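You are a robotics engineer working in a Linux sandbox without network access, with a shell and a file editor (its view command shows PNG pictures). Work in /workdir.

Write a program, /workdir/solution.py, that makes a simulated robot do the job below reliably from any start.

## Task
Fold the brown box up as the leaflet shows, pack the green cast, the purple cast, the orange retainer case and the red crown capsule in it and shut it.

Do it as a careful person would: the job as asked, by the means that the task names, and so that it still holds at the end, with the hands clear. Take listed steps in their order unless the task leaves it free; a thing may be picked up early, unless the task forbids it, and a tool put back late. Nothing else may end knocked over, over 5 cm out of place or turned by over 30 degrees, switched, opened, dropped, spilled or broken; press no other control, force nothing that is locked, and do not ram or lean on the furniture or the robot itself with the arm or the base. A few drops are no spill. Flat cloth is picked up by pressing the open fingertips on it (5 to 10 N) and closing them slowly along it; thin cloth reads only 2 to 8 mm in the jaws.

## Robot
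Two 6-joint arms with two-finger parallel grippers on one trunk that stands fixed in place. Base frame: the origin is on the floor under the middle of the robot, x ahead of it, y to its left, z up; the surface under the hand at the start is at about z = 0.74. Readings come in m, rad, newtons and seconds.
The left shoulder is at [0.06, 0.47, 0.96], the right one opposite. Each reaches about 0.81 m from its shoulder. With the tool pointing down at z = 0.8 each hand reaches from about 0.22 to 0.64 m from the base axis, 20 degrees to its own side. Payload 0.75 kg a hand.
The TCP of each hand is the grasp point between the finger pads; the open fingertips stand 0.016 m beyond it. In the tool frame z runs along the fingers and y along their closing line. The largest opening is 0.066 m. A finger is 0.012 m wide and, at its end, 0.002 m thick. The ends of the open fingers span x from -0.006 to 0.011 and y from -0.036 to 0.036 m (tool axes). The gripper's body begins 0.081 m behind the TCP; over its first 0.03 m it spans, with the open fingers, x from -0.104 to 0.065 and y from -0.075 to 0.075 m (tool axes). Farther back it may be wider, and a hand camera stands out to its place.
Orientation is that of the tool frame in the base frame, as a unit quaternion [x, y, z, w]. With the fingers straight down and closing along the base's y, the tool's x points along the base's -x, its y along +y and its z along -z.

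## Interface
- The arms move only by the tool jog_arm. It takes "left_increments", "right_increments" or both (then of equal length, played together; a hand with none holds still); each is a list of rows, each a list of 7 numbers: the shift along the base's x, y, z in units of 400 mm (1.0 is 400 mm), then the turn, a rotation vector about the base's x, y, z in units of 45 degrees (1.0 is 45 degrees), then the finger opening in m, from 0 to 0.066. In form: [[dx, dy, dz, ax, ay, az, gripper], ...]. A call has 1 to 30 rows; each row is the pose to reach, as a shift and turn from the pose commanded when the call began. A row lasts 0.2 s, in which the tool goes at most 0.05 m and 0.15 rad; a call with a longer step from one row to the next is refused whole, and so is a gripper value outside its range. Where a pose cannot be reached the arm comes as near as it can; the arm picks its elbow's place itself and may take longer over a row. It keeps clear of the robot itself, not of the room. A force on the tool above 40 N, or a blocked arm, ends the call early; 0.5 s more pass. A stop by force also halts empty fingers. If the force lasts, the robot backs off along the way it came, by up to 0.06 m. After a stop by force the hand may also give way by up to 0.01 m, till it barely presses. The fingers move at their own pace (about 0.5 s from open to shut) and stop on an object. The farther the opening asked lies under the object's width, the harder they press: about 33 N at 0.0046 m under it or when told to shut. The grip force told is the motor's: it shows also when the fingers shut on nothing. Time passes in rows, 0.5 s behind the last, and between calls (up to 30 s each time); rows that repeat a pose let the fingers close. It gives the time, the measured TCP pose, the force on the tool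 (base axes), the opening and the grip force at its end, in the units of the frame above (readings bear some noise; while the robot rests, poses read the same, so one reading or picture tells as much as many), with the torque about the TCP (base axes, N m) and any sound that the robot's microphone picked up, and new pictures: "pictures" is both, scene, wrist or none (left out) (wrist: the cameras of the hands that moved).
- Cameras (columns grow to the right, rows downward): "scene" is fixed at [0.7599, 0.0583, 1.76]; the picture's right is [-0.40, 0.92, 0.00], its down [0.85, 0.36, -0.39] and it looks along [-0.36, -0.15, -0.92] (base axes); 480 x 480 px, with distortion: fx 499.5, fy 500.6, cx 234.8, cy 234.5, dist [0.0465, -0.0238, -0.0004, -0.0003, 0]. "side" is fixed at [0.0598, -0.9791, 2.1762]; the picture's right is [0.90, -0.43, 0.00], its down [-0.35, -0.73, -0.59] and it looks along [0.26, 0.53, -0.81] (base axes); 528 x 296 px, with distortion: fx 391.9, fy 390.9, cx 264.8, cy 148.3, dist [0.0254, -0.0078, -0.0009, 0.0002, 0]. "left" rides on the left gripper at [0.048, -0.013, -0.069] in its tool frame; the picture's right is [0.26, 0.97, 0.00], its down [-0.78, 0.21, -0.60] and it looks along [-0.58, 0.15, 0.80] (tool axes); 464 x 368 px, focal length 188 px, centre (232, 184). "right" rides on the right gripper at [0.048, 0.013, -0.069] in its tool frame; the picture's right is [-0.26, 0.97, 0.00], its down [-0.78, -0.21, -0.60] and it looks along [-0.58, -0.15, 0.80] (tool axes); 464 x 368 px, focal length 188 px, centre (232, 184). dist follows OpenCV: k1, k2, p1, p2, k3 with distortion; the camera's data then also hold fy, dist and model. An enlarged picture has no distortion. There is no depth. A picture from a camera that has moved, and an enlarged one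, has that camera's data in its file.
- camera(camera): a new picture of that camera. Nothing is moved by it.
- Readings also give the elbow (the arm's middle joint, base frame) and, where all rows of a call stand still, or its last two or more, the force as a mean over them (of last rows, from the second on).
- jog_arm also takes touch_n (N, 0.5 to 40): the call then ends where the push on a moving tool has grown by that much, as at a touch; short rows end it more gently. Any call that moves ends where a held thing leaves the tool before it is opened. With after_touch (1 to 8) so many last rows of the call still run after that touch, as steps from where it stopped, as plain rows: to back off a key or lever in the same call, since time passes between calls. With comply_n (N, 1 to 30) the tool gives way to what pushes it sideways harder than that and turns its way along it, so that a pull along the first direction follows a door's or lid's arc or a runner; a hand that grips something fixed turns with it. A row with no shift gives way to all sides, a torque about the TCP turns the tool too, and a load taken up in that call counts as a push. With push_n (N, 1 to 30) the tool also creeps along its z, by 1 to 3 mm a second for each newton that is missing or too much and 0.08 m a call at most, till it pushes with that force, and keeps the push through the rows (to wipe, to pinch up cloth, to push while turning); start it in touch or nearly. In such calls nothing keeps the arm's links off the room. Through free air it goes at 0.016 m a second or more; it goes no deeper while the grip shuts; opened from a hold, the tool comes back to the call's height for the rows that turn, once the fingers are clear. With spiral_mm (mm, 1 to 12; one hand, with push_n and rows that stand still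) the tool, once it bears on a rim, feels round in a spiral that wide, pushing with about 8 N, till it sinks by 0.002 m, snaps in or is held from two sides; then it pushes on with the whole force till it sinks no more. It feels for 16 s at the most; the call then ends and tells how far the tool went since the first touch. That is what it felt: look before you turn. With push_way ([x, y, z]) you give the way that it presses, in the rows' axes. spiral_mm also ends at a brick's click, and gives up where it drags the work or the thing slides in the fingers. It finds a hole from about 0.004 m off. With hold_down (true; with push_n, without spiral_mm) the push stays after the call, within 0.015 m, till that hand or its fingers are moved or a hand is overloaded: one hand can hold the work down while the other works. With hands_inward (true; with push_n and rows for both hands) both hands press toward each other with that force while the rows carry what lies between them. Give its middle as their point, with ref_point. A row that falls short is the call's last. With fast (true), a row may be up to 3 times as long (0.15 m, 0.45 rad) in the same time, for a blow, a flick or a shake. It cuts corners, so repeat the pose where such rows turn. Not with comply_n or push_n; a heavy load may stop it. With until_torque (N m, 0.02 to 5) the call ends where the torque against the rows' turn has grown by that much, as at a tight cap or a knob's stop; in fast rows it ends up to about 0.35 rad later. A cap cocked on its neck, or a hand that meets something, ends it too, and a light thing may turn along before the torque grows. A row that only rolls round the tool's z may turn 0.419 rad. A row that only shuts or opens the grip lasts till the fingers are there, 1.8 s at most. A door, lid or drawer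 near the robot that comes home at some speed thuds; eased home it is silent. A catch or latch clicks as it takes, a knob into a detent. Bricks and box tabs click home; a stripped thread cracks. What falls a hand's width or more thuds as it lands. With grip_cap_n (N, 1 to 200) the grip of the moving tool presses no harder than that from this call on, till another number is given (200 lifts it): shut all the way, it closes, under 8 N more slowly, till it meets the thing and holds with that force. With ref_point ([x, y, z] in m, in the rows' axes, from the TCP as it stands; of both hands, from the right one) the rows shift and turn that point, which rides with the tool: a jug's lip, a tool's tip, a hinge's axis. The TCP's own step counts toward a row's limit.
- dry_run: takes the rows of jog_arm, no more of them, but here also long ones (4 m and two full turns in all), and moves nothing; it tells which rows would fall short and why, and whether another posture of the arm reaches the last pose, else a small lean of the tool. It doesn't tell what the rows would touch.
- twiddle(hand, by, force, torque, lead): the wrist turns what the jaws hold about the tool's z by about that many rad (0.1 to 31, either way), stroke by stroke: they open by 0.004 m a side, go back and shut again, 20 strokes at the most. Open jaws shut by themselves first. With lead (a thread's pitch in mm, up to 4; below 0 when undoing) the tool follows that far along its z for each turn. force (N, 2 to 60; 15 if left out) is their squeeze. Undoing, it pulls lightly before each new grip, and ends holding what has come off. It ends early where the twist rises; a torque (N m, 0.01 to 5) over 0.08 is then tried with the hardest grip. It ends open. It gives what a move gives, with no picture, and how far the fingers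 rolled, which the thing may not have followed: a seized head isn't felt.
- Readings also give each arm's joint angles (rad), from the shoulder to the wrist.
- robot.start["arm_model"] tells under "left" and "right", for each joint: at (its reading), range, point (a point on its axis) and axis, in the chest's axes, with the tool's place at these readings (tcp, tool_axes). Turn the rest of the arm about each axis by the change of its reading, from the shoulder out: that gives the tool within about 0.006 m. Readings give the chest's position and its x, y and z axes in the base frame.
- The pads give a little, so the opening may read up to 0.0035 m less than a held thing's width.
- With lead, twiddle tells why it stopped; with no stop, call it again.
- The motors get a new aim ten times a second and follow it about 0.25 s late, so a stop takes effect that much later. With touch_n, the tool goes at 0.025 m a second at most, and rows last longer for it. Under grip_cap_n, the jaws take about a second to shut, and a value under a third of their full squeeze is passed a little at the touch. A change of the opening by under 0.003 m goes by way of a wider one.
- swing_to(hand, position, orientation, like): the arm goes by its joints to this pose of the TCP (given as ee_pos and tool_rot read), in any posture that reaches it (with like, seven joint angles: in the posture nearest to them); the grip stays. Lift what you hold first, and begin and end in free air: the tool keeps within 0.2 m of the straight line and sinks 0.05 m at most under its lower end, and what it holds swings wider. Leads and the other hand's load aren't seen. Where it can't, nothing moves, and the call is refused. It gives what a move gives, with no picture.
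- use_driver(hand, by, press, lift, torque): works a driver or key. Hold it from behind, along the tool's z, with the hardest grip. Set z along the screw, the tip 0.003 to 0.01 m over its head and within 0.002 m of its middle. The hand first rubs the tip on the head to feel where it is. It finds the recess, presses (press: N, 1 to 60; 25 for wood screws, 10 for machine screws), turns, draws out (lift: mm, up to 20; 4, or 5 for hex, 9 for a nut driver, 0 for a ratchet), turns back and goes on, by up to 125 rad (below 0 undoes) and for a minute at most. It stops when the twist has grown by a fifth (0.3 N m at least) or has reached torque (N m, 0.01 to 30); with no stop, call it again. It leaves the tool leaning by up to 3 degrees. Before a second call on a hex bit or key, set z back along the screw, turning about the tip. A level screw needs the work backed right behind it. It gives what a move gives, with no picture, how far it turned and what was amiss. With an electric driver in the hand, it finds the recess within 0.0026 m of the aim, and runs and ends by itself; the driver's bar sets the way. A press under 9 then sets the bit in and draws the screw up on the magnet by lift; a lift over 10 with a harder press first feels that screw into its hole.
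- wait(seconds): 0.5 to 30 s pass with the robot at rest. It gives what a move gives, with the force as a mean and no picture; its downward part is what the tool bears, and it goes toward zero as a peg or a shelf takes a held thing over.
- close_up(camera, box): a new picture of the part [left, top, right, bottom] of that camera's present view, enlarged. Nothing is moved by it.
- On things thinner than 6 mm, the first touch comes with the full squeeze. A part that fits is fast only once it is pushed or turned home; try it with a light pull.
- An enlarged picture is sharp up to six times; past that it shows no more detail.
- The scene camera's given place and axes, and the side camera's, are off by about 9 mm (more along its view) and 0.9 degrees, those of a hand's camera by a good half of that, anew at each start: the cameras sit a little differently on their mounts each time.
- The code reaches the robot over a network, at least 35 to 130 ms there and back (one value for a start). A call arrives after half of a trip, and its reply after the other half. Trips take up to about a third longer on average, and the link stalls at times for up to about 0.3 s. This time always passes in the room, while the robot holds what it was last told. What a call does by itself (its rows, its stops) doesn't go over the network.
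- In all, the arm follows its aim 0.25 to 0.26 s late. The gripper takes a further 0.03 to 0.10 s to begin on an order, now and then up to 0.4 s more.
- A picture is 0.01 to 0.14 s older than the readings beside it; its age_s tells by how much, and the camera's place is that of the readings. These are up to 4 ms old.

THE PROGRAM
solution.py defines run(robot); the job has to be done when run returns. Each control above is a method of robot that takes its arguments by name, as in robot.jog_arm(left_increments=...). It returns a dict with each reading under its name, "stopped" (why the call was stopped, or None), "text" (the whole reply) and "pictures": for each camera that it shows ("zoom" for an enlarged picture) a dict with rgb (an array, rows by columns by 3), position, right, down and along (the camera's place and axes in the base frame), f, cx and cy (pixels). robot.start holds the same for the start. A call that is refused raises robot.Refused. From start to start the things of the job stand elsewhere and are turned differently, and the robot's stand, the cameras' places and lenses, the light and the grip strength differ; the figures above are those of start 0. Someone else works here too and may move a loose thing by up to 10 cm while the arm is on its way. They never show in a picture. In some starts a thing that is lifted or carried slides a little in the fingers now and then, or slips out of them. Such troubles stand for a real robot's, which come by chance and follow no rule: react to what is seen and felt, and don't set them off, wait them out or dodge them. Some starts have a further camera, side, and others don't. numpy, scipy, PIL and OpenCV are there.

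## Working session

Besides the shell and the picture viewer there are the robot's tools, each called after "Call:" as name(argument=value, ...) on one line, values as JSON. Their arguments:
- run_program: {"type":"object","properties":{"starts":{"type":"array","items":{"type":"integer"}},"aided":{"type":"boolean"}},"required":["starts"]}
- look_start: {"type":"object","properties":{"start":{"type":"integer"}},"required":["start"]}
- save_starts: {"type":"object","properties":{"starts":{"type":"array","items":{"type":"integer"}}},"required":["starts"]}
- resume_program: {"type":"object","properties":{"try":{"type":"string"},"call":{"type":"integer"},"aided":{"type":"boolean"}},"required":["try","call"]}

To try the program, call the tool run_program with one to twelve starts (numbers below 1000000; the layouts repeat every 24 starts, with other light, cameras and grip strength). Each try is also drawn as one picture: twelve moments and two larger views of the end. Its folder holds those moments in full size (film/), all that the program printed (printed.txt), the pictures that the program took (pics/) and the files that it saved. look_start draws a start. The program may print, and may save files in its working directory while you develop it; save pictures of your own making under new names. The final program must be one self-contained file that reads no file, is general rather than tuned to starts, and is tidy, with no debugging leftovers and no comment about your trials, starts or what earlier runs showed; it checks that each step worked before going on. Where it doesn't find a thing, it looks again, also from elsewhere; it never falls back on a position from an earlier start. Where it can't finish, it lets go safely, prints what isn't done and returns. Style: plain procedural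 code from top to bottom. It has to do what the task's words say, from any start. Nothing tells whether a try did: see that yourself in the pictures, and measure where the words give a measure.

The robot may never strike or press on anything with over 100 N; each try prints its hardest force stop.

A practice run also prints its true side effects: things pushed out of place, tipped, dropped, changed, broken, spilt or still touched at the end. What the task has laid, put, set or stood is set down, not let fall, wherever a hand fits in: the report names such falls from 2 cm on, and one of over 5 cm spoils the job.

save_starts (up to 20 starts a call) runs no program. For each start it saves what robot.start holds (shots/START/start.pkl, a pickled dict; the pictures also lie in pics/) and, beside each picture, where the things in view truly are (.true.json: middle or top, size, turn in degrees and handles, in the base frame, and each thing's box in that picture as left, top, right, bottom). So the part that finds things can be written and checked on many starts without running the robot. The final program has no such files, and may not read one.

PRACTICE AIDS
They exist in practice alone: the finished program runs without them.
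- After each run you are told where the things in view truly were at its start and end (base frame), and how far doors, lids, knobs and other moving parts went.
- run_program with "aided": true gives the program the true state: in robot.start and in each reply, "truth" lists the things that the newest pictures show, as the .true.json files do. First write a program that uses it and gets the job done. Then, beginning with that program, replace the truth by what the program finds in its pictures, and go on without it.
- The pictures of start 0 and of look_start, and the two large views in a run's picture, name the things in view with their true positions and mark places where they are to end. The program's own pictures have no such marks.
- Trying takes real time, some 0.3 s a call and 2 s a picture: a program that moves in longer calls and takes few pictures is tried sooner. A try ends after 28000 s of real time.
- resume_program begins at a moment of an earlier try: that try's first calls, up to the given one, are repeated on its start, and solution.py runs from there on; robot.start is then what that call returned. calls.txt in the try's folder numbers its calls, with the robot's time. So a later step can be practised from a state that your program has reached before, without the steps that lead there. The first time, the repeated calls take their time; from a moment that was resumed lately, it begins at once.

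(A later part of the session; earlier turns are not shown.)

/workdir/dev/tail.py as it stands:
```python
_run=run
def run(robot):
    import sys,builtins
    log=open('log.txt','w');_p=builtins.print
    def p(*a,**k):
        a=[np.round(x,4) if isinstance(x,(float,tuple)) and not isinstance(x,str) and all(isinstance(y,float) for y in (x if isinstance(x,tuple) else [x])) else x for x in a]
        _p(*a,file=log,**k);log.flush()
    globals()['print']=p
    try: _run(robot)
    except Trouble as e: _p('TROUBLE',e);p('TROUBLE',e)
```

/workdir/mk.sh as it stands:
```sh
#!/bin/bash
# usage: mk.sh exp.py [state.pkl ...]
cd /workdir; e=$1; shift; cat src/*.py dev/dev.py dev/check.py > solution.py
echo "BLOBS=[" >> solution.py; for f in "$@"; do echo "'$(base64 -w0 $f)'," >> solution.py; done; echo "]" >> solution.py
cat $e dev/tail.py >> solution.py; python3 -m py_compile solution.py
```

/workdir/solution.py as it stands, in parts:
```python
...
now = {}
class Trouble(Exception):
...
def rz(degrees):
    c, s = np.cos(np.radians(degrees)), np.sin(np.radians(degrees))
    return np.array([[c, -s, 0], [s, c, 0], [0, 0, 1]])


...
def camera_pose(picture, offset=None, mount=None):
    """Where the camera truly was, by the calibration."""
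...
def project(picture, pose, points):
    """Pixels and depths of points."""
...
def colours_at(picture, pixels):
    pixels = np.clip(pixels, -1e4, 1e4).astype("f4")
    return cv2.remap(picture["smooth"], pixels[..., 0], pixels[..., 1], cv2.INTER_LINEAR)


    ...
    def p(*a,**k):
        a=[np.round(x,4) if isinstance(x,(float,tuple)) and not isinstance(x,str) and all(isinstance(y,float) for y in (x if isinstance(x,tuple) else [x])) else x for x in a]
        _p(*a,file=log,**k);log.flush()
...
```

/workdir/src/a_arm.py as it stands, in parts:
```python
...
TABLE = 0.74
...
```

View /workdir/tmp/a.png

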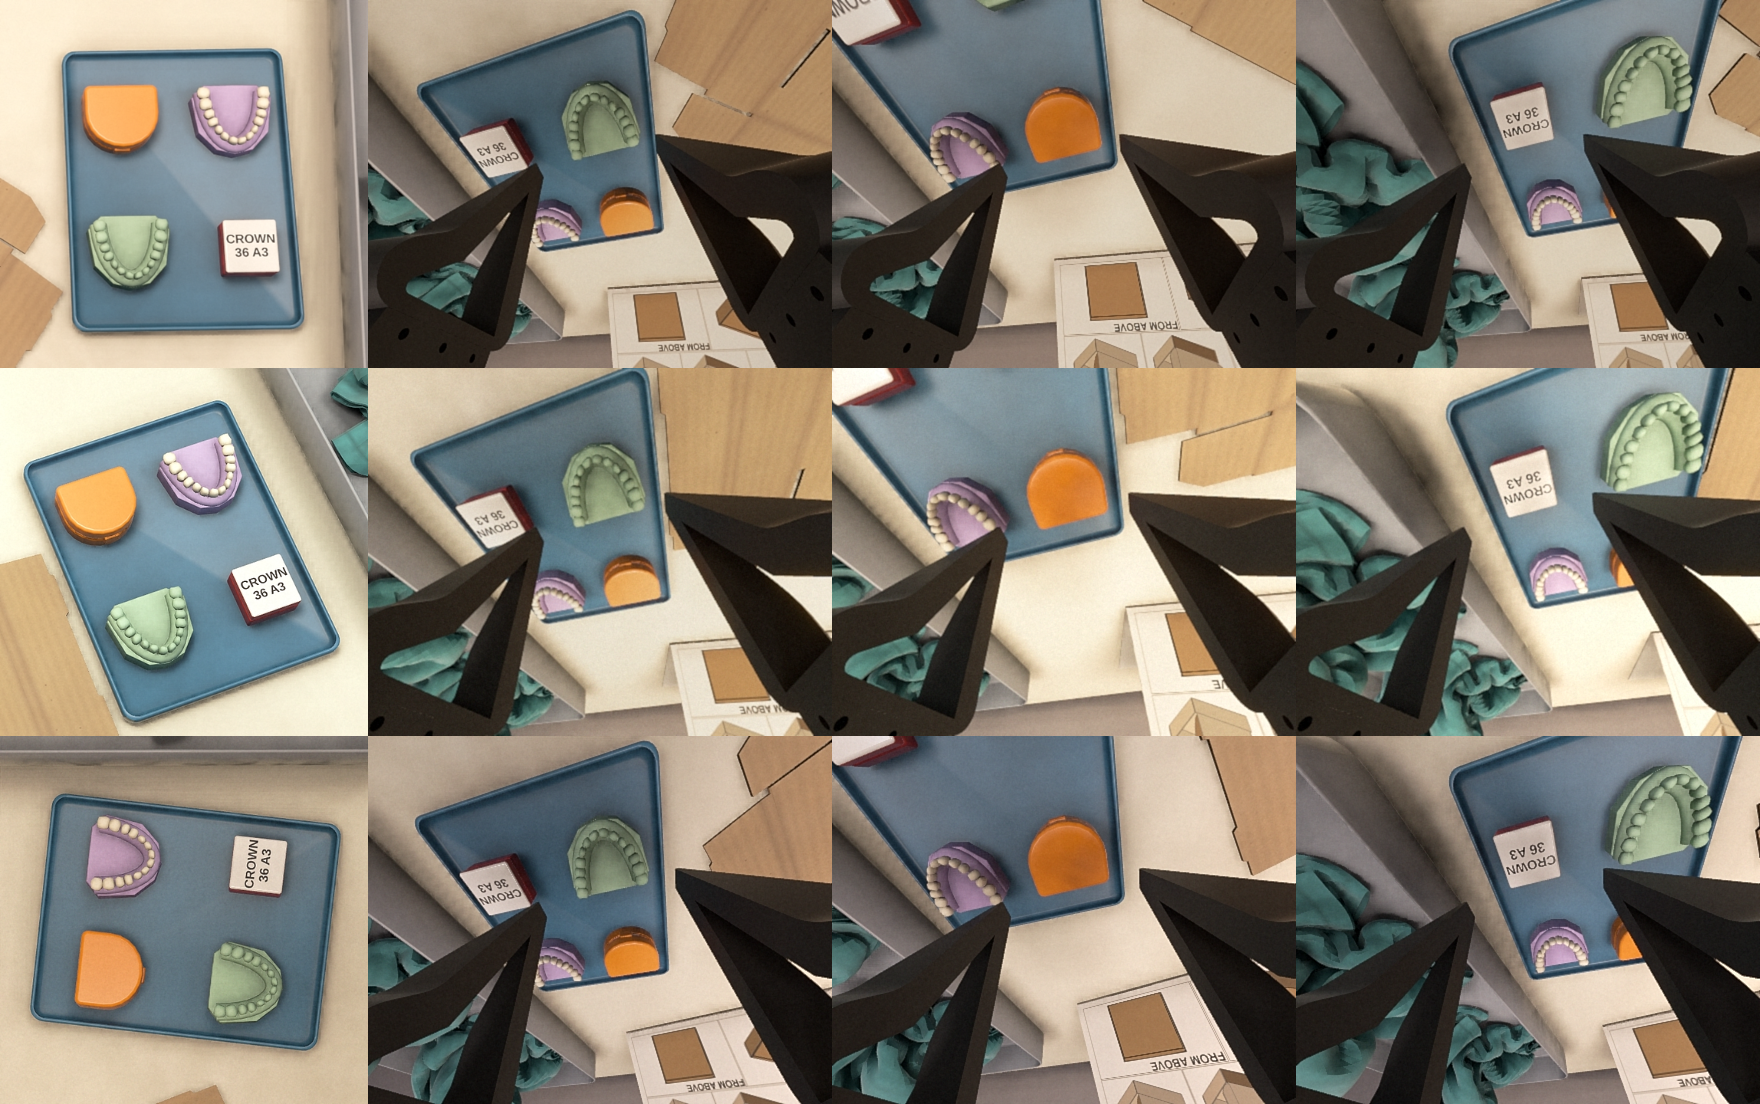

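```bash
cd /workdir && cat > tmp/v.py <<'E'
import pickle,cv2,numpy as np,json,glob,sys
sys.path.insert(0,'.')
import solution as s
ims=[]
for k in range(24):
    S=pickle.load(open(f'shots/{k}/start.pkl','rb'));p=S['pictures']['scene']
    f=[x for x in glob.glob(f'shots/{k}/**/*scene*.true.json',recursive=True)][0];T=json.load(open(f));T=T if isinstance(T,list) else T.get('things',T)
    names=[t['name'] for t in T if 'box' not in t['name']]
    tr=[t for t in T if 'tray' in t['name']]
    print(k,np.round(p['position'],2),p['rgb'].shape[:2],[n for n in names if 'shirt' in n][:1],tr and (tr[0]['centre'],tr[0]['yaw']),[(t['name'][:3],t['yaw']) for t in T if any(w in t['name'] for w in('cast','case','caps'))])
    ims.append(cv2.resize(p['rgb'],(300,300),interpolation=cv2.INTER_AREA))
cv2.imwrite('tmp/a.png',np.vstack([np.hstack(ims[i*6:i*6+6]) for i in range(4)])[...,::-1])
E
python3 tmp/v.py
```

```text
0 [0.76 0.06 1.76] (480, 480) [] ([0.496, -0.274, 0.746], -87.0) [('gre', -87.0), ('pur', -87.0), ('ora', -87.0), ('red', -87.0)]
1 [ 0.17 -0.1   1.75] (480, 480) ['teal t-shirt'] ([0.42, -0.269, 0.746], -87.0) [('gre', -87.0), ('pur', -87.0), ('ora', -87.0), ('red', -87.0)]
2 [ 0.09 -0.1   1.72] (480, 480) [] ([0.426, -0.281, 0.746], -89.0) [('gre', -89.0), ('pur', -89.0), ('ora', -89.0), ('red', -89.0)]
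3 [0.17 0.   1.77] (480, 480) [] [] [('gre', -85.0), ('pur', -85.0), ('ora', -85.0), ('red', -85.0)]
4 [ 0.18 -0.01  1.78] (480, 480) ['teal t-shirt'] [] [('gre', 85.0), ('pur', 85.0), ('ora', 85.0), ('red', 85.0)]
5 [0.09 0.03 1.72] (480, 480) [] ([0.511, -0.269, 0.746], -93.0) [('gre', -93.0), ('pur', -93.0), ('ora', -93.0), ('red', -93.0)]
6 [ 0.25 -0.15  1.74] (480, 480) ['teal t-shirt'] ([0.455, -0.267, 0.746], 94.0) [('gre', 94.0), ('pur', 94.0), ('ora', 94.0), ('red', 94.0)]
7 [ 0.27 -0.1   1.76] (480, 480) ['teal t-shirt'] ([0.454, -0.267, 0.746], -93.0) [('gre', -93.0), ('pur', -93.0), ('ora', -93.0), ('red', -93.0)]
8 [0.08 0.03 1.7 ] (480, 480) [] ([0.389, -0.262, 0.746], -92.0) [('gre', -92.0), ('pur', -92.0), ('ora', -92.0), ('red', -92.0)]
9 [0.16 0.03 1.76] (480, 480) [] [] [('gre', 88.0), ('pur', 88.0), ('ora', 88.0), ('red', 88.0)]
10 [0.25 0.19 1.76] (480, 480) ['teal t-shirt'] [] [('gre', -94.0), ('pur', -94.0), ('ora', -94.0), ('red', -94.0)]
11 [ 0.17 -0.03  1.73] (480, 480) ['teal t-shirt'] ([0.416, -0.277, 0.746], -88.0) [('gre', -88.0), ('pur', -88.0), ('ora', -88.0), ('red', -88.0)]
12 [ 0.39 -0.1   2.16] (480, 480) ['teal t-shirt'] ([0.409, -0.271, 0.746], -96.0) [('gre', -96.0), ('pur', -96.0), ('ora', -96.0), ('red', -96.0)]
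13 [0.17 0.04 1.76] (480, 480) ['teal t-shirt'] [] [('gre', -85.0), ('pur', -85.0), ('ora', -85.0), ('red', -85.0)]
14 [0.62 0.04 1.82] (480, 480) [] [] [('gre', -88.0), ('pur', -88.0), ('ora', -88.0), ('red', -88.0)]
15 [ 0.25 -0.22  1.79] (480, 480) ['teal t-shirt'] ([0.381, -0.284, 0.746], -88.0) [('gre', -88.0), ('pur', -88.0), ('ora', -88.0), ('red', -88.0)]
16 [ 0.11 -0.17  2.08] (480, 480) ['teal t-shirt'] [] [('gre', 91.0), ('pur', 91.0), ('ora', 91.0), ('red', 91.0)]
17 [ 0.2  -0.09  1.76] (480, 480) [] ([0.321, -0.333, 0.746], -90.0) [('gre', -90.0), ('pur', -90.0), ('ora', -90.0), ('red', -90.0)]
18 [ 0.23 -0.08  1.76] (480, 480) ['teal t-shirt'] [] [('gre', -94.0), ('pur', -94.0), ('ora', -94.0), ('red', -94.0)]
19 [0.14 0.34 2.05] (480, 480) ['teal t-shirt'] ([0.443, -0.278, 0.746], -90.0) [('gre', -90.0), ('pur', -90.0), ('ora', -90.0), ('red', -90.0)]
20 [ 0.02 -0.11  1.77] (480, 480) ['teal t-shirt'] ([0.392, -0.275, 0.746], -86.0) [('gre', -86.0), ('pur', -86.0), ('ora', -86.0), ('red', -86.0)]
21 [ 0.49 -0.    1.77] (480, 480) ['teal t-shirt'] ([0.36, -0.27, 0.746], -99.0) [('gre', -99.0), ('pur', -99.0), ('ora', -99.0), ('red', -99.0)]
22 [ 0.29 -0.27  1.7 ] (480, 480) ['teal t-shirt'] ([0.497, -0.274, 0.746], -91.0) [('gre', -91.0), ('pur', -91.0), ('ora', -91.0), ('red', -91.0)]
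23 [0.25 0.26 1.72] (480, 480) [] ([0.507, -0.273, 0.746], -89.0) [('gre', -89.0), ('pur', -89.0), ('ora', -89.0), ('red', -89.0)]
```

View /workdir/tmp/a.png

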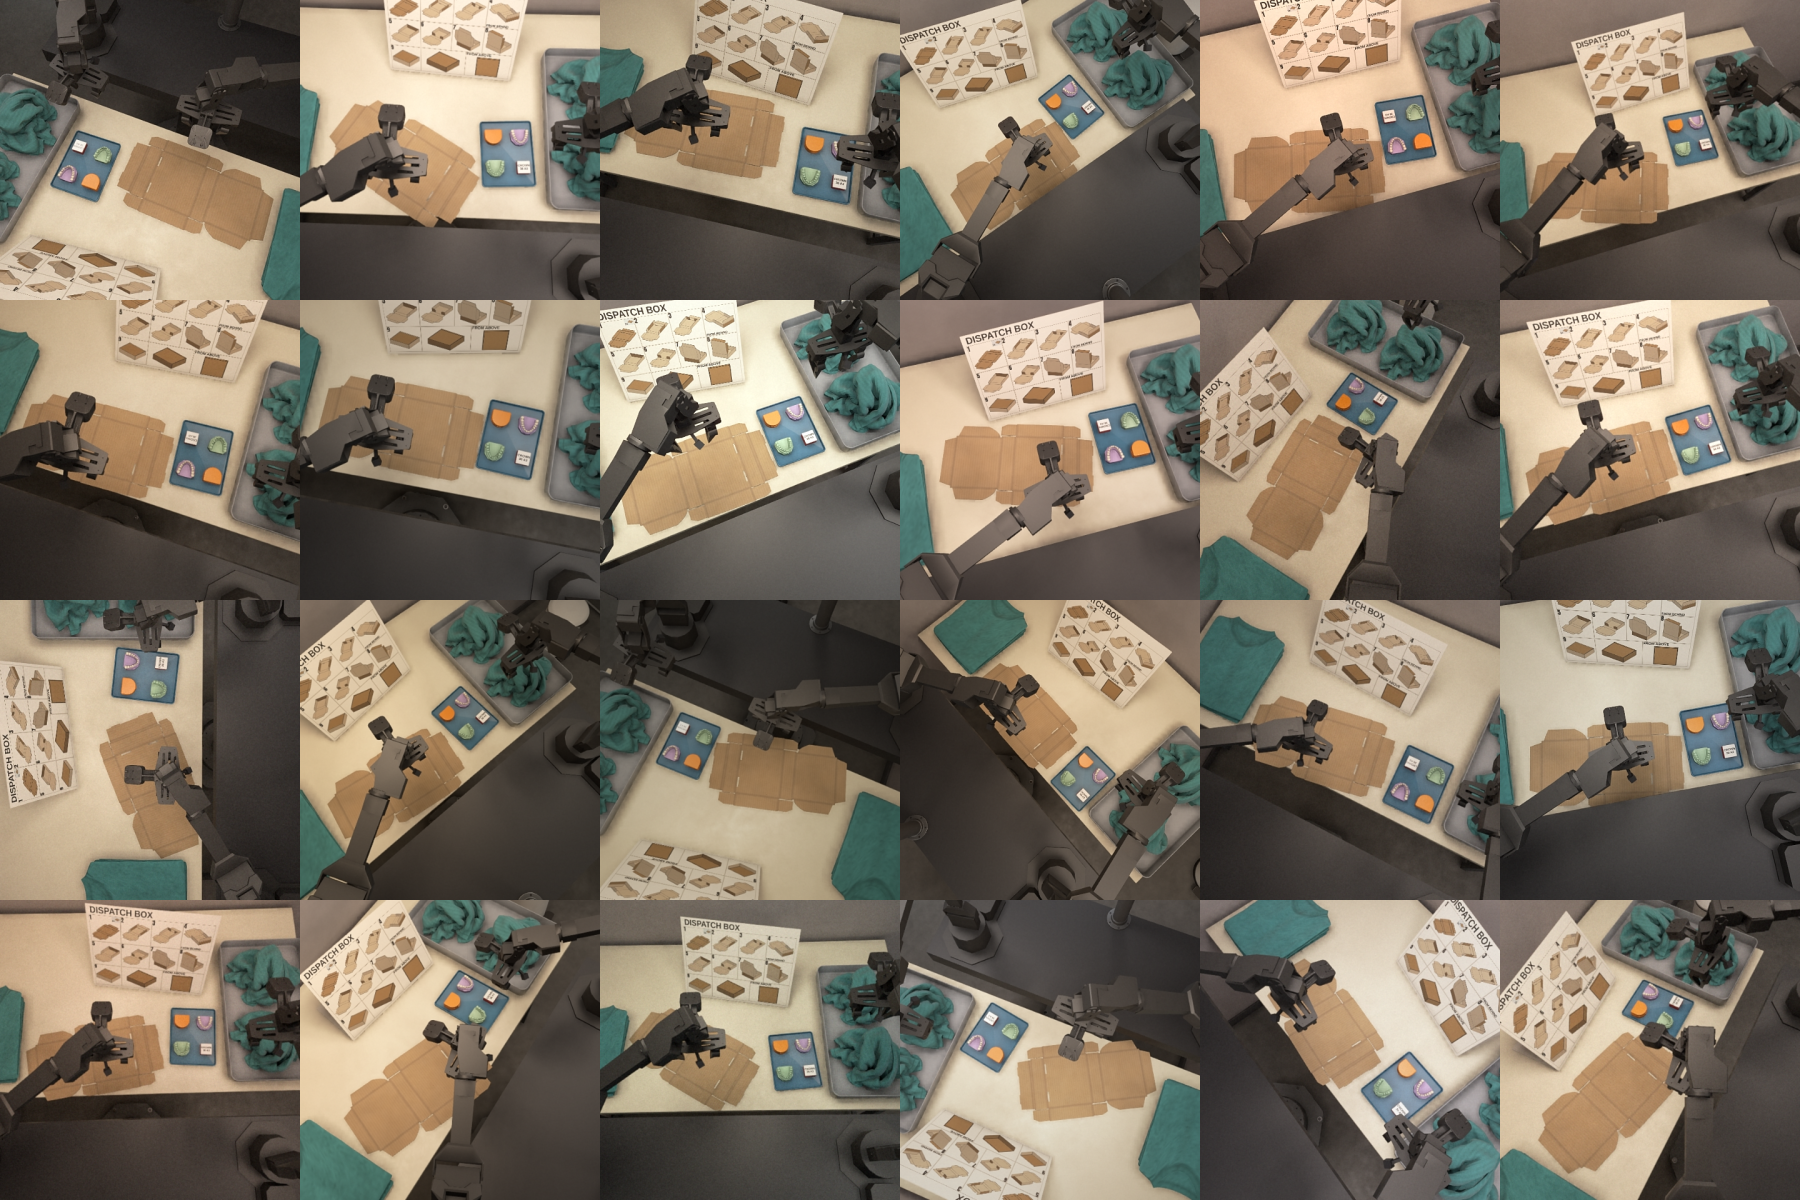

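```bash
cd /workdir && cat > tmp/v.py <<'E'
import pickle,cv2,numpy as np,json,glob,sys
sys.path.insert(0,'.')
import solution as s
np.set_printoptions(precision=2,suppress=True,linewidth=200)
W=700
plot=np.full((W,2*W,3),255,'u1')
def chroma(rgb):
    l=np.log(cv2.GaussianBlur(rgb.astype('f4'),(0,0),0.7)+4);m=l.min(2)
    white=np.median(l[m>np.percentile(m,85)],0);l=l-white
    return l[...,0]-l[...,1],l[...,2]-l[...,1],l.max(2),white
def add(rgb,off):
    u,v,b,w=chroma(rgb);k=(b>-1.6)&(np.random.rand(*u.shape)<0.15)
    x=np.clip((u[k]+1.2)/3*W,0,W-1).astype(int)+off;y=np.clip((1.2-v[k])/3*W,0,W-1).astype(int);plot[y,x]=rgb[k];return w
for k in (1,8,12,17,22):
    D=pickle.load(open(f'runs/039_start{k}/items.pkl','rb'))
    print(k,np.exp(add(D['zoom']['rgb'],0)),[np.exp(add(p['rgb'],W)) for n,p in D['pics']][:2])
for off in (0,W):
    for t in np.arange(-1,1.9,0.2):
        x=int((t+1.2)/3*W)+off;cv2.line(plot,(x,W-8),(x,W),(0,0,0));cv2.putText(plot,'%.1f'%t,(x-10,W-10),0,0.35,(0,0,0))
        y=int((1.2-(t-0.8))/3*W);cv2.line(plot,(off,y),(off+8,y),(0,0,0));cv2.putText(plot,'%.1f'%(t-0.8),(off+10,y+3),0,0.35,(0,0,0))
cv2.imwrite('tmp/a.png',plot[...,::-1])
E
python3 tmp/v.py
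```

```text
1 [256.68 241.33 215.13] [array([215.7 , 201.59, 182.9 ], dtype=float32), array([225.64, 210.39, 186.4 ], dtype=float32)]
8 [257.69 254.88 231.79] [array([236.27, 226.96, 206.3 ], dtype=float32), array([237.57, 226.17, 201.46], dtype=float32)]
12 [228.59 209.01 179.61] [array([226.23, 208.54, 189.84], dtype=float32), array([217.85, 199.69, 179.82], dtype=float32)]
17 [215.16 205.78 185.71] [array([231.53, 223.11, 205.55], dtype=float32), array([240.2 , 230.68, 211.46], dtype=float32)]
22 [239.56 230.94 214.39] [array([232.37, 215.28, 198.3 ], dtype=float32), array([249.11, 230.34, 211.61], dtype=float32)]
```

View /workdir/tmp/a.png

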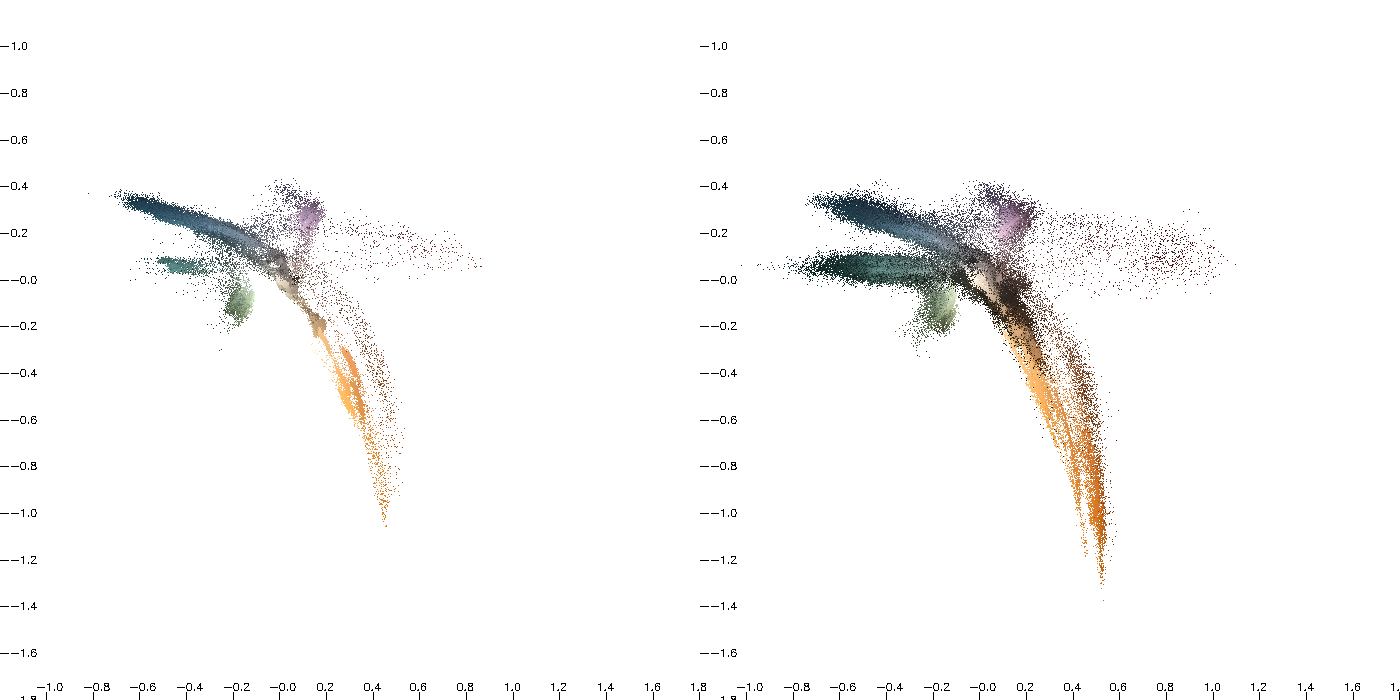

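```bash
cd /workdir && cat > tmp/items.py <<'E'
import pickle,cv2,numpy as np,sys
sys.path.insert(0,'/workdir')
import solution as s
np.set_printoptions(precision=2,suppress=True,linewidth=200)
NAMES=['green cast','purple cast','orange retainer case','red crown capsule']
def load(k):
    D=pickle.load(open(f'/workdir/runs/039_start{k}/items.pkl','rb'));s.now.update(D['state'])
    for p in [D['plain'],D['zoom']]+[p for n,p in D['pics']]: p['smooth']=cv2.GaussianBlur(p['rgb'].astype('f4'),(0,0),0.7)
    return D
E
cat > tmp/v.py <<'E'
from items import *
rows=[]
for k,which,z in ((12,'zoom',0.012),(1,0,0.012),(1,2,0.012)):
    D=load(k);ims=[]
    for i,n in enumerate(NAMES):
        p=D['zoom'] if which=='zoom' else D['pics'][i if which==0 else [3,2,1,0][i]][1]
        t=D['truth'][n];g=np.arange(-0.045,0.045,0.00025);a,b=np.meshgrid(g,-g);R=s.rz(t['yaw'])
        P=np.c_[a.ravel(),b.ravel(),0*a.ravel()]@R.T+[*t['centre'][:2],0.744+z]
        im=s.colours_at(p,s.project(p,s.camera_pose(p),P)[0].reshape(*a.shape,2)).astype('u1').copy()
        for q in range(20,360,40): im[q,::4]=0;im[::4,q]=0
        ims.append(im)
    rows.append(np.hstack(ims))
cv2.imwrite('/workdir/tmp/a.png',np.vstack(rows)[...,::-1])
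E
cd tmp && python3 v.py
```

```text
(no output)
```

View /workdir/tmp/a.png

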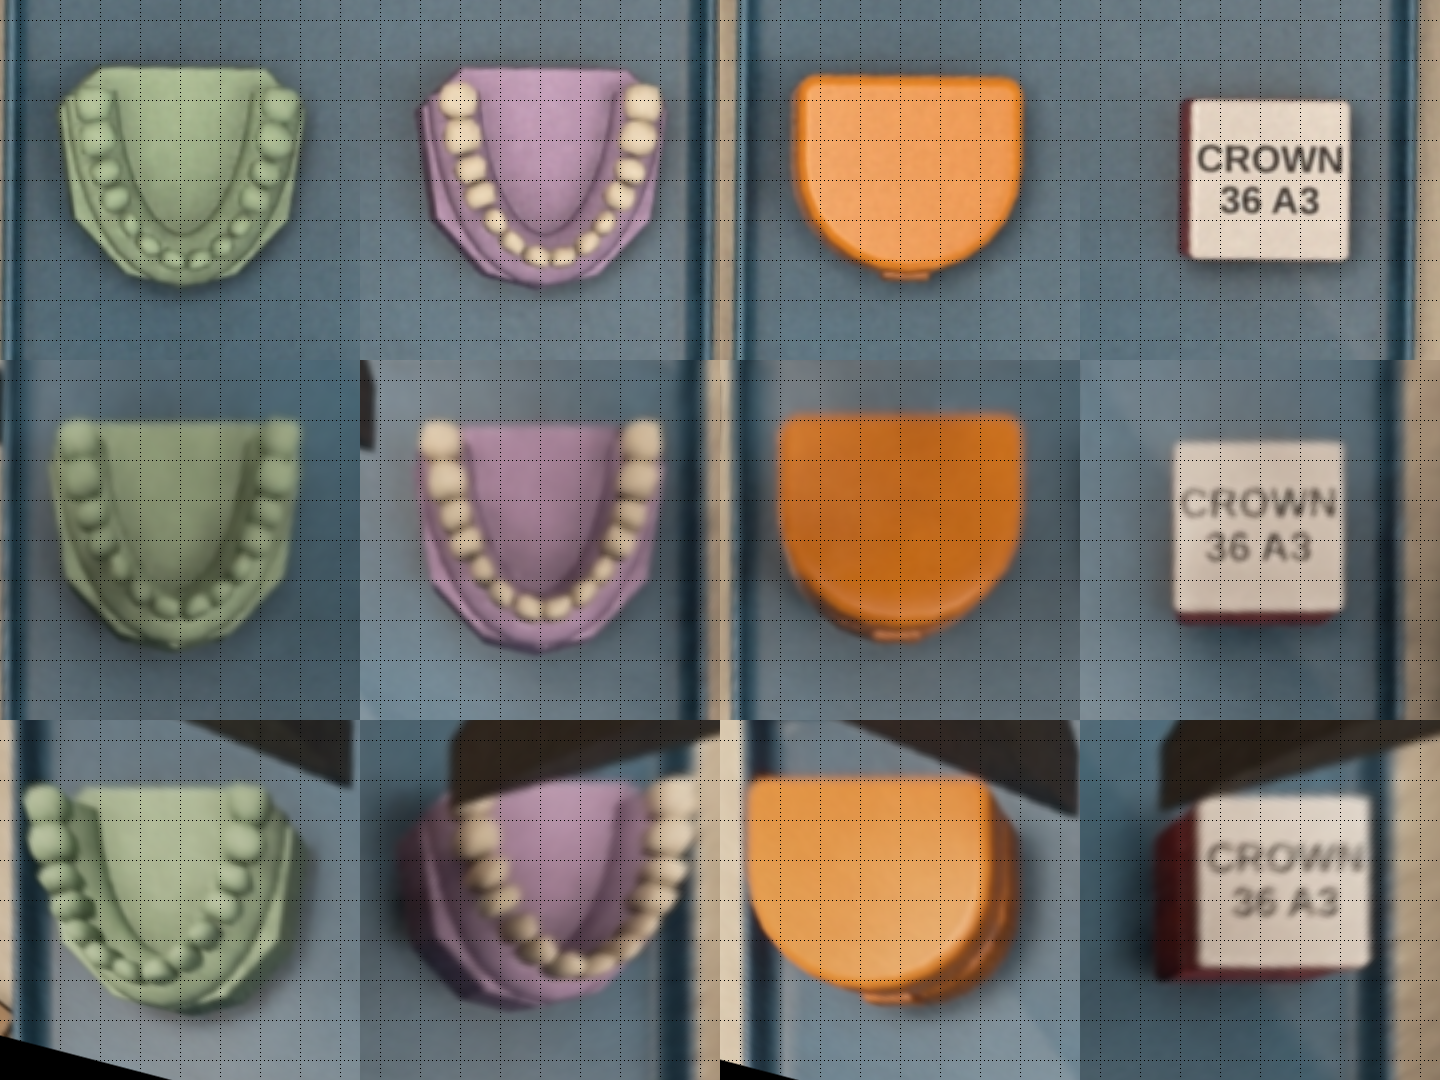

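```bash
cd /workdir && cat > src/c_things.py <<'E'


# ---------------------------------------------------------------- the things to pack
# A thing's x axis is the line along which the fingers close on it. A shape is a set of
# points, each with the way it has to face to be seen (zero if any way will do).

FLOOR = TABLE + 0.004


def shape(*layers):
    """Points from half outlines in millimetres, each given with its heights."""
    points = [(x, y * side, z) for half, heights in layers for x, y in half for z in heights for side in (-1, 1)]
    return np.array(points) / 1000, np.zeros((len(points), 3))


CAST = [(27.5, 20.5), (17.5, 31), (-10, 27), (-24, 14), (-27.5, 0)], (0, 11.5)
ARCH = [(24, 24), (19, 27), (8, 26), (-6, 20), (-16, 12), (-22, 3)]
CASE = [(24, 25), (21, 28), (2, 27.5), (-9, 24.5), (-18, 17), (-23, 8), (-25, 0)], (1, 25)
WALL = shape(([(20, 19)], (0, 21)))[0]
WALLS = (np.vstack([WALL @ rz(a).T for a in range(0, 360, 90)]),
         np.repeat([rz(a)[:, 0] for a in range(0, 360, 90)], len(WALL), 0))

# For each thing: its width between the fingers, and the colours and shapes by which it is known.
THINGS = {"green cast": (0.055, [("green", shape(CAST, (ARCH, (24,))))]),
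          "purple cast": (0.055, [("purple", shape(CAST, (ARCH, (18,))))]),
          "orange retainer case": (0.049, [("orange", shape(CASE))]),
          "red crown capsule": (0.040, [("white", shape(([(19.7, 19.7), (-19.7, 19.7)], (22,)))), ("red", WALLS)])}


def colour_mask(picture, colour):
    """The pixels of one colour, judged against the table's white."""
    levels = np.log(picture["smooth"] + 4)
    darkest = levels.min(2)
    levels -= np.median(levels[darkest > np.percentile(darkest, 88)], 0)
    red, blue, bright = levels[..., 0] - levels[..., 1], levels[..., 2] - levels[..., 1], levels.max(2)
    masks = {"green": (red + blue < -0.16) & (red < -0.07) & (blue < 0.02) & (red > -0.33) & (bright > -1.7),
             "purple": (blue + 0.6 * red > 0.22) & (red > -0.1) & (blue > 0.12 + 0.35 * red) & (bright > -1.9),
             "orange": ((red - blue > 0.8) | (red > 0.36)) & (blue < -0.2) & (bright > -1.3),
             "red": (red > 0.4) & (blue > -0.12),
             "white": (np.abs(red) < 0.13) & (np.abs(blue - 0.03) < 0.13) & (bright > -0.55)}
    return cv2.morphologyEx(masks[colour].astype("u1"), cv2.MORPH_OPEN, np.ones((3, 3)))


def fit_shape(picture, pixels, points, normals):
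    """The place (x, y, yaw) at which a shape best fills a patch of pixels, and the misfit in metres."""
    pose = camera_pose(picture)
    ways = np.array([rz(a)[:2, 0] for a in range(0, 360, 12)]).T
    extent = (pixels @ ways).max(0) + 0.5
    ray = pose[1] @ np.r_[(pixels.mean(0) - [picture["cx"], picture["cy"]]) / picture["f"], 1]
    depth = (FLOOR + 0.015 - pose[0][2]) / min(ray[2], -0.01)
    middle = (pose[0] + depth * ray)[:2]
    if np.abs(middle - [0.42, -0.1]).max() > 0.38:
        return None, np.inf

    def errors(place):
        axes = rz(np.degrees(place[2]))
        moved = points @ axes.T + [place[0], place[1], FLOOR]
        facing = ((pose[0] - moved) * (normals @ axes.T)).sum(1)
        seen = project(picture, pose, moved[facing >= min(0, facing.max())])[0]
        return ((seen @ ways).max(0) - extent) * depth / picture["f"] * 1000

    starts = sorted((np.r_[middle, yaw] for yaw in np.radians(np.arange(0, 360, 30))), key=lambda x: np.abs(errors(x)).mean())
    if np.abs(errors(starts[0])).mean() > 20:
        return None, np.inf
    fit = min((least_squares(errors, x, loss="soft_l1", x_scale=[0.001, 0.001, 0.04], max_nfev=12) for x in starts),
              key=lambda fit: fit.cost)
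    return fit.x, np.abs(fit.fun).mean() / 1000


def find_thing(name, picture):
    """The best place for a thing in a picture, and the misfit."""
    best = None, np.inf
    for colour, (points, normals) in THINGS[name][1]:
        mask = colour_mask(picture, colour)
        joined = cv2.dilate(mask, np.ones((3, 3) if colour == "purple" else (1, 1)))
        count, labels, stats, _ = cv2.connectedComponentsWithStats(joined)
        for label in 1 + np.argsort(-stats[1:, cv2.CC_STAT_AREA])[:6]:
            if 30 < stats[label, cv2.CC_STAT_AREA] < mask.size / 8:
                hull = cv2.convexHull(cv2.findNonZero(mask * (labels == label)))[:, 0].astype(float)
                best = min(best, fit_shape(picture, hull, points, normals), key=lambda found: found[1])
        if best[1] < 0.0015:
            break
    return best
E
./mk.sh tmp/e.py; cat > tmp/v.py <<'E'
from items import *
import time
ims=[]
for k in (1,8,12,17,22):
    D=load(k)
    for j,p in enumerate([D['zoom']]+[p for n,p in D['pics']]):
        out=[];t0=time.time()
        for n in NAMES:
            pl,m=s.find_thing(n,p);t=D['truth'][n];per=90 if 'red' in n else 360
            out.append('%-26s'%('-' if pl is None else '%5.1f %5.1f %4.0f (%.1f)'%(*(pl[:2]-t['centre'][:2])*1000,(np.degrees(pl[2])-t['yaw']-90+per/2)%per-per/2,m*1000)))
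        print(k,j,*out,'%.1fs'%(time.time()-t0))
        if k in(1,17,22) and j in(0,1,4):
            im=p['rgb'].copy()
            for c,col in dict(green=(0,255,0),purple=(255,0,255),orange=(255,255,0),red=(255,0,0),white=(0,0,255)).items():
                cs,_=cv2.findContours(s.colour_mask(p,c),cv2.RETR_LIST,cv2.CHAIN_APPROX_NONE);cv2.drawContours(im,cs,-1,col,1)
            ims.append(cv2.resize(im,(464,368)))
cv2.imwrite('/workdir/tmp/a.png',np.vstack([np.hstack(ims[i*3:i*3+3]) for i in range(3)])[...,::-1])
E
cd tmp && python3 v.py
```

```text
1 0   2.7   0.7    0 (0.6)       0.8   3.3   -6 (2.3)       1.8   1.4    5 (1.2)       2.2   0.3   -1 (3.5)     0.8s
1 1   1.0   1.3    1 (0.5)       6.1   2.2  108 (4.4)       5.3  -3.6   61 (2.8)       1.1   1.2   -0 (0.5)     0.7s
1 2 -                           -0.6   0.3    5 (2.2)      -0.8   1.3   -1 (0.7)     101.9  19.4  -23 (3.7)     0.7s
1 3 -                            6.7   4.1  153 (4.2)       0.5   0.7    2 (0.7)     261.6 269.3   32 (6.0)     0.7s
1 4   0.2   3.0    1 (0.3)       7.3  -1.1  125 (1.6)     -                            0.3   1.6   -1 (0.3)     0.6s
8 0   3.8   0.6    1 (0.8)       5.9   1.2  111 (2.9)       3.0   2.3    1 (1.4)       3.7   1.2    2 (0.9)     0.7s
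8 1   0.0   2.0    1 (0.7)       5.6   1.7  106 (3.6)       4.9  -3.2   67 (5.7)       0.4   0.6    0 (1.1)     0.7s
8 2 -                           -0.6   2.2    2 (3.1)       5.5  -4.6   97 (4.8)     108.4  16.3   34 (4.8)     0.6s
8 3 -                            7.1   4.1  153 (4.3)       0.2   2.2    1 (0.6)     109.6 -100.4  -16 (6.7)    0.7s
8 4  -0.5   4.4    1 (0.4)       7.5   5.2 -137 (2.0)      24.7 -34.9  101 (17.3)      0.1   2.4   -1 (1.4)     0.7s
12 0   0.8  -0.5   -0 (0.2)      -0.7  -0.2   -4 (1.4)       0.4  -1.5   -1 (0.4)       0.3  -1.1   -1 (0.2)     0.7s
12 1   2.1  -0.3   -1 (0.5)       9.7   6.3 -108 (4.5)       2.5  -1.2   -4 (1.0)       1.0  -0.9   -1 (0.4)     0.7s
12 2 -                            0.2  -0.8    2 (1.8)       0.9  -0.6   -2 (0.7)     210.8 -111.2   -9 (4.8)    0.6s
12 3 -                            7.2   1.3  153 (3.9)       1.1  -1.7    0 (0.7)     106.4 -25.4   41 (6.1)     0.7s
12 4   2.4   1.4   -0 (0.5)       7.5  -4.9  125 (1.7)      19.3 -33.8  106 (11.5)      1.1  -1.2   -1 (0.3)     0.7s
17 0   3.9  -1.8   -1 (0.5)       1.7   0.6   -6 (2.5)       3.5  -0.9   -0 (0.8)       3.6  -1.0    0 (0.3)     0.6s
17 1   3.0  -1.8   -1 (0.6)       6.9  -3.1  112 (2.1)       6.1  -7.2   62 (2.6)       2.1  -1.6   -0 (2.8)     0.7s
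17 2 -                            1.5  -3.2    0 (2.7)       0.9  -4.3    5 (4.1)      29.8 -86.2   42 (4.1)     0.7s
17 3 -                            2.0  -2.3   -0 (4.2)       2.8  -3.0    0 (0.8)      93.3 -23.0  -29 (1.9)     0.8s
17 4   2.8  -0.1    1 (0.5)       9.2  -5.1  129 (1.5)     -                            2.3  -1.9    0 (0.3)     0.6s
22 0  -2.1   0.1    0 (0.4)      -2.1  -0.1    1 (1.0)      -3.0   0.3   -4 (4.4)      -1.8   0.6   -0 (0.9)     0.7s
22 1  -2.8   0.1    1 (0.4)       3.0  -2.7  114 (2.0)       1.3  -5.2   66 (3.2)      -3.1  -0.0    0 (1.2)     0.6s
22 2 -                           -3.8   0.1    4 (2.6)      -4.0  -0.5   -1 (3.8)     297.3 200.0   32 (3.7)     0.6s
22 3 -                            2.8   3.4  152 (3.9)      -3.2   0.0    2 (0.6)     117.0 -100.2   31 (3.7)    0.7s
22 4  -2.7   2.3    1 (0.4)       3.4  -2.8  125 (1.7)     -                           -3.1   1.6   -2 (1.0)     0.6s
```

View /workdir/tmp/a.png

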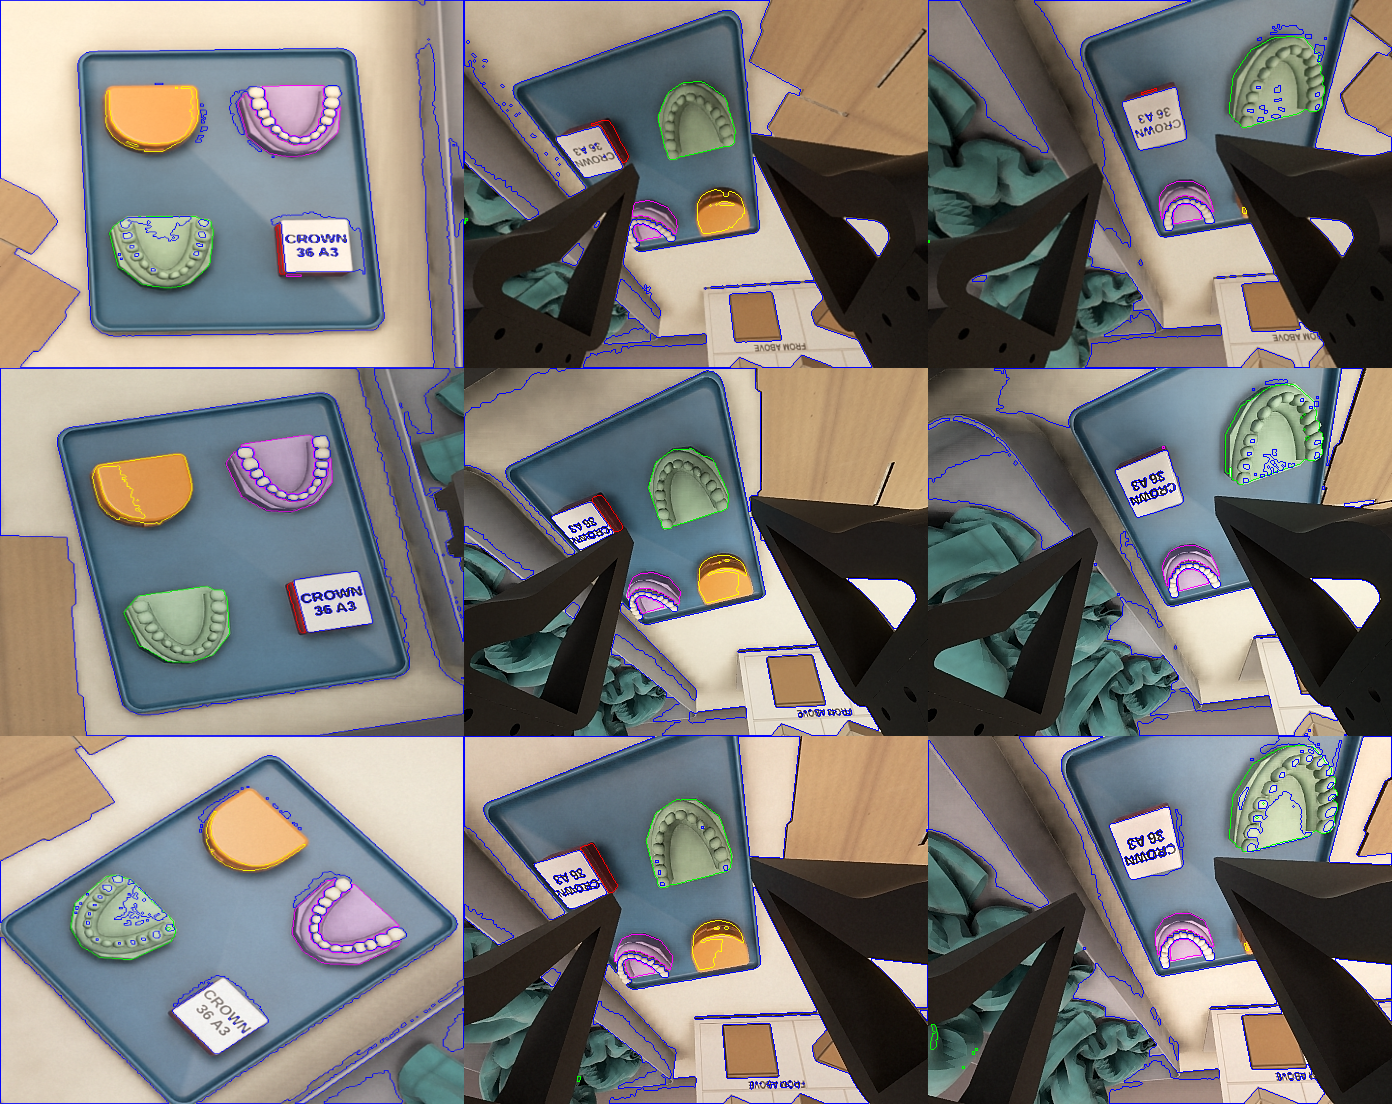

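```bash
cd /workdir && python3 - <<'E'
f='src/c_things.py';t=open(f).read()
t=t.replace('''THINGS = {"green cast": (0.055, [("green", shape(CAST, (ARCH, (24,))))]),
          "purple cast": (0.055, [("purple", shape(CAST, (ARCH, (18,))))]),
          "orange retainer case": (0.049, [("orange", shape(CASE))]),
          "red crown capsule": (0.040, [("white", shape(([(19.7, 19.7), (-19.7, 19.7)], (22,)))), ("red", WALLS)])}
''','''THINGS = {"green cast": (0.055, {"green": shape(CAST, (ARCH, (24,)))}),
          "purple cast": (0.055, {"purple": shape(CAST)}),
          "orange retainer case": (0.049, {"orange": shape(CASE), "glossy orange": shape(CASE)}),
          "red crown capsule": (0.040, {"white": LABEL, "shaded white": LABEL, "red": WALLS})}
''').replace('WALL = shape','LABEL = shape(([(19.7, 19.7), (-19.7, 19.7)], (22,)))\nWALL = shape')
t=t.replace('''             "red": (red > 0.4) & (blue > -0.12),
             "white": (np.abs(red) < 0.13) & (np.abs(blue - 0.03) < 0.13) & (bright > -0.55)}''','''             "glossy orange": (red > 0.17) & (blue < -0.2) & ((red - blue > 0.7) | (red > 0.33) | (bright > -0.08)) & (bright > -1.5),
             "red": (red > 0.4) & (blue > -0.12), "white": pale & (bright > -0.25), "shaded white": pale & (bright > -0.55)}''')
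t=t.replace('''    masks = {"green"''','''    pale = (red > -0.05) & (red < 0.13) & (np.abs(blue - 0.03) < 0.13)
    masks = {"green"''')
t=t.replace('''    for colour, (points, normals) in THINGS[name][1]:
        mask = colour_mask(picture, colour)
        joined = cv2.dilate(mask, np.ones((3, 3) if colour == "purple" else (1, 1)))
''','''    tooth = int(0.01 * picture["f"] / (camera_pose(picture)[0][2] - FLOOR))
    for colour, (points, normals) in THINGS[name][1].items():
        mask = colour_mask(picture, colour)
        joined = cv2.dilate(mask, np.ones((tooth, tooth))) if colour == "purple" else mask
''')
t=t.replace('''            if 30 < stats[label, cv2.CC_STAT_AREA] < mask.size / 8:
                hull = cv2.convexHull(cv2.findNonZero(mask * (labels == label)))[:, 0].astype(float)
                best = min(best, fit_shape(picture, hull, points, normals), key=lambda found: found[1])
        if best[1] < 0.0015:
''','''            pixels = cv2.findNonZero(mask * (labels == label))
            hull = cv2.convexHull(pixels)
            if max(25, 0.45 * cv2.contourArea(hull)) < len(pixels) < mask.size / 8:
                best = min(best, fit_shape(picture, hull[:, 0].astype(float), points, normals), key=lambda found: found[1])
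        if best[1] < 0.001:
''')
open(f,'w').write(t)
E
./mk.sh tmp/e.py; cd tmp; sed -i 's/if k in(1,17,22) and j in(0,1,4):/if 0:/; /^cv2.imwrite/d' v.py; python3 v.py
```

```text
1 0   2.7   0.7    0 (0.6)       2.8   2.0    1 (0.6)       1.9   1.8   -1 (0.9)       2.6   1.7    0 (0.4)     0.7s
1 1   1.0   1.3    1 (0.5)      10.4   6.7 -112 (1.1)       2.2   1.6    3 (0.8)       0.9   1.4   -0 (0.5)     0.9s
1 2 -                            0.3   0.5    1 (0.6)      -0.8   1.3   -1 (0.7)     262.3 178.7   29 (6.1)     0.7s
1 3 -                            1.4  -0.2    7 (0.8)       0.5   0.7    2 (0.7)     261.6 269.3   32 (6.0)     0.9s
1 4   0.2   3.0    1 (0.3)       2.4   1.7    1 (0.4)     -                            0.3   1.4   -1 (0.7)     0.6s
8 0   3.8   0.6    1 (0.8)       4.4   2.3    2 (0.5)       3.3   2.4    0 (1.1)       3.6   1.7    1 (0.5)     0.7s
8 1   0.0   2.0    1 (0.7)      10.5   6.1 -105 (1.1)       2.1   2.6    1 (0.8)       0.3   0.7    0 (1.0)     1.1s
8 2 -                            0.6   2.3    1 (0.8)      -0.4   4.9   -2 (0.4)      45.8 -44.9  -32 (4.3)     0.8s
8 3 -                            1.6   0.1    7 (0.9)       0.2   2.2    1 (0.6)     260.0 264.9   45 (5.1)     0.8s
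8 4  -0.5   4.4    1 (0.4)       2.5   2.3    0 (0.7)      26.0 -31.6  105 (13.5)      0.2   2.1    0 (0.3)     0.7s
12 0   0.8  -0.5   -0 (0.2)       0.5  -0.9   -0 (0.3)       0.3  -1.5   -1 (0.3)       0.3  -0.9   -0 (0.4)     0.5s
12 1   2.1  -0.3   -1 (0.5)      11.4   3.1 -115 (1.2)       2.3  -1.0   -4 (0.9)       0.8  -0.7   -1 (0.5)     1.0s
12 2 -                            1.1  -0.6   -2 (0.5)       0.9  -0.6   -2 (0.7)     210.8 -111.2   -9 (4.8)    0.6s
12 3 -                            1.4  -2.1    7 (0.7)       1.1  -1.7    0 (0.7)     106.4 -25.6   41 (6.2)     0.5s
12 4   2.4   1.4   -0 (0.5)       3.6  -1.2   -1 (0.4)      18.4 -33.1  107 (10.9)      0.9  -1.1   -1 (0.7)     0.8s
17 0   3.9  -1.8   -1 (0.5)       4.2  -0.9    1 (0.6)       3.5  -0.9   -0 (0.8)       3.5  -0.8    0 (0.5)     0.5s
17 1   3.0  -1.8   -1 (0.6)       4.7  -2.3    3 (0.5)       3.5  -1.6   -0 (0.9)       2.1  -1.6   -0 (2.8)     1.0s
17 2 -                            2.4  -3.4    1 (0.6)       2.2  -1.9   -1 (0.5)      29.8 -86.2   42 (4.1)     0.8s
17 3 -                            2.4  -2.9    1 (0.9)       2.8  -3.0    0 (0.8)      93.3 -23.0  -29 (1.9)     0.7s
17 4   2.8  -0.1    1 (0.5)       3.8  -2.1    1 (0.5)     -                            1.9  -2.0    0 (0.4)     0.7s
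22 0  -2.1   0.1    0 (0.4)      -1.4  -0.2    1 (0.2)      -2.0   0.4   -0 (0.8)      -2.4  -0.2    0 (0.3)     0.4s
22 1  -2.8   0.1    1 (0.4)      -0.1  -1.4    1 (0.9)      -1.7  -0.0    2 (0.7)      -3.4   0.2    1 (1.3)     0.9s
22 2 -                           -2.9   0.2    1 (0.6)      -3.3   1.0    0 (0.4)     297.3 200.0   32 (3.7)     0.9s
22 3 -                           -2.6  -0.8    6 (0.8)      -3.2   0.0    2 (0.6)     117.0 -100.2   31 (3.8)    0.9s
22 4  -2.7   2.3    1 (0.4)      -1.2   0.4    0 (0.3)     -                           -3.2   0.7   -1 (0.4)     1.1s
```

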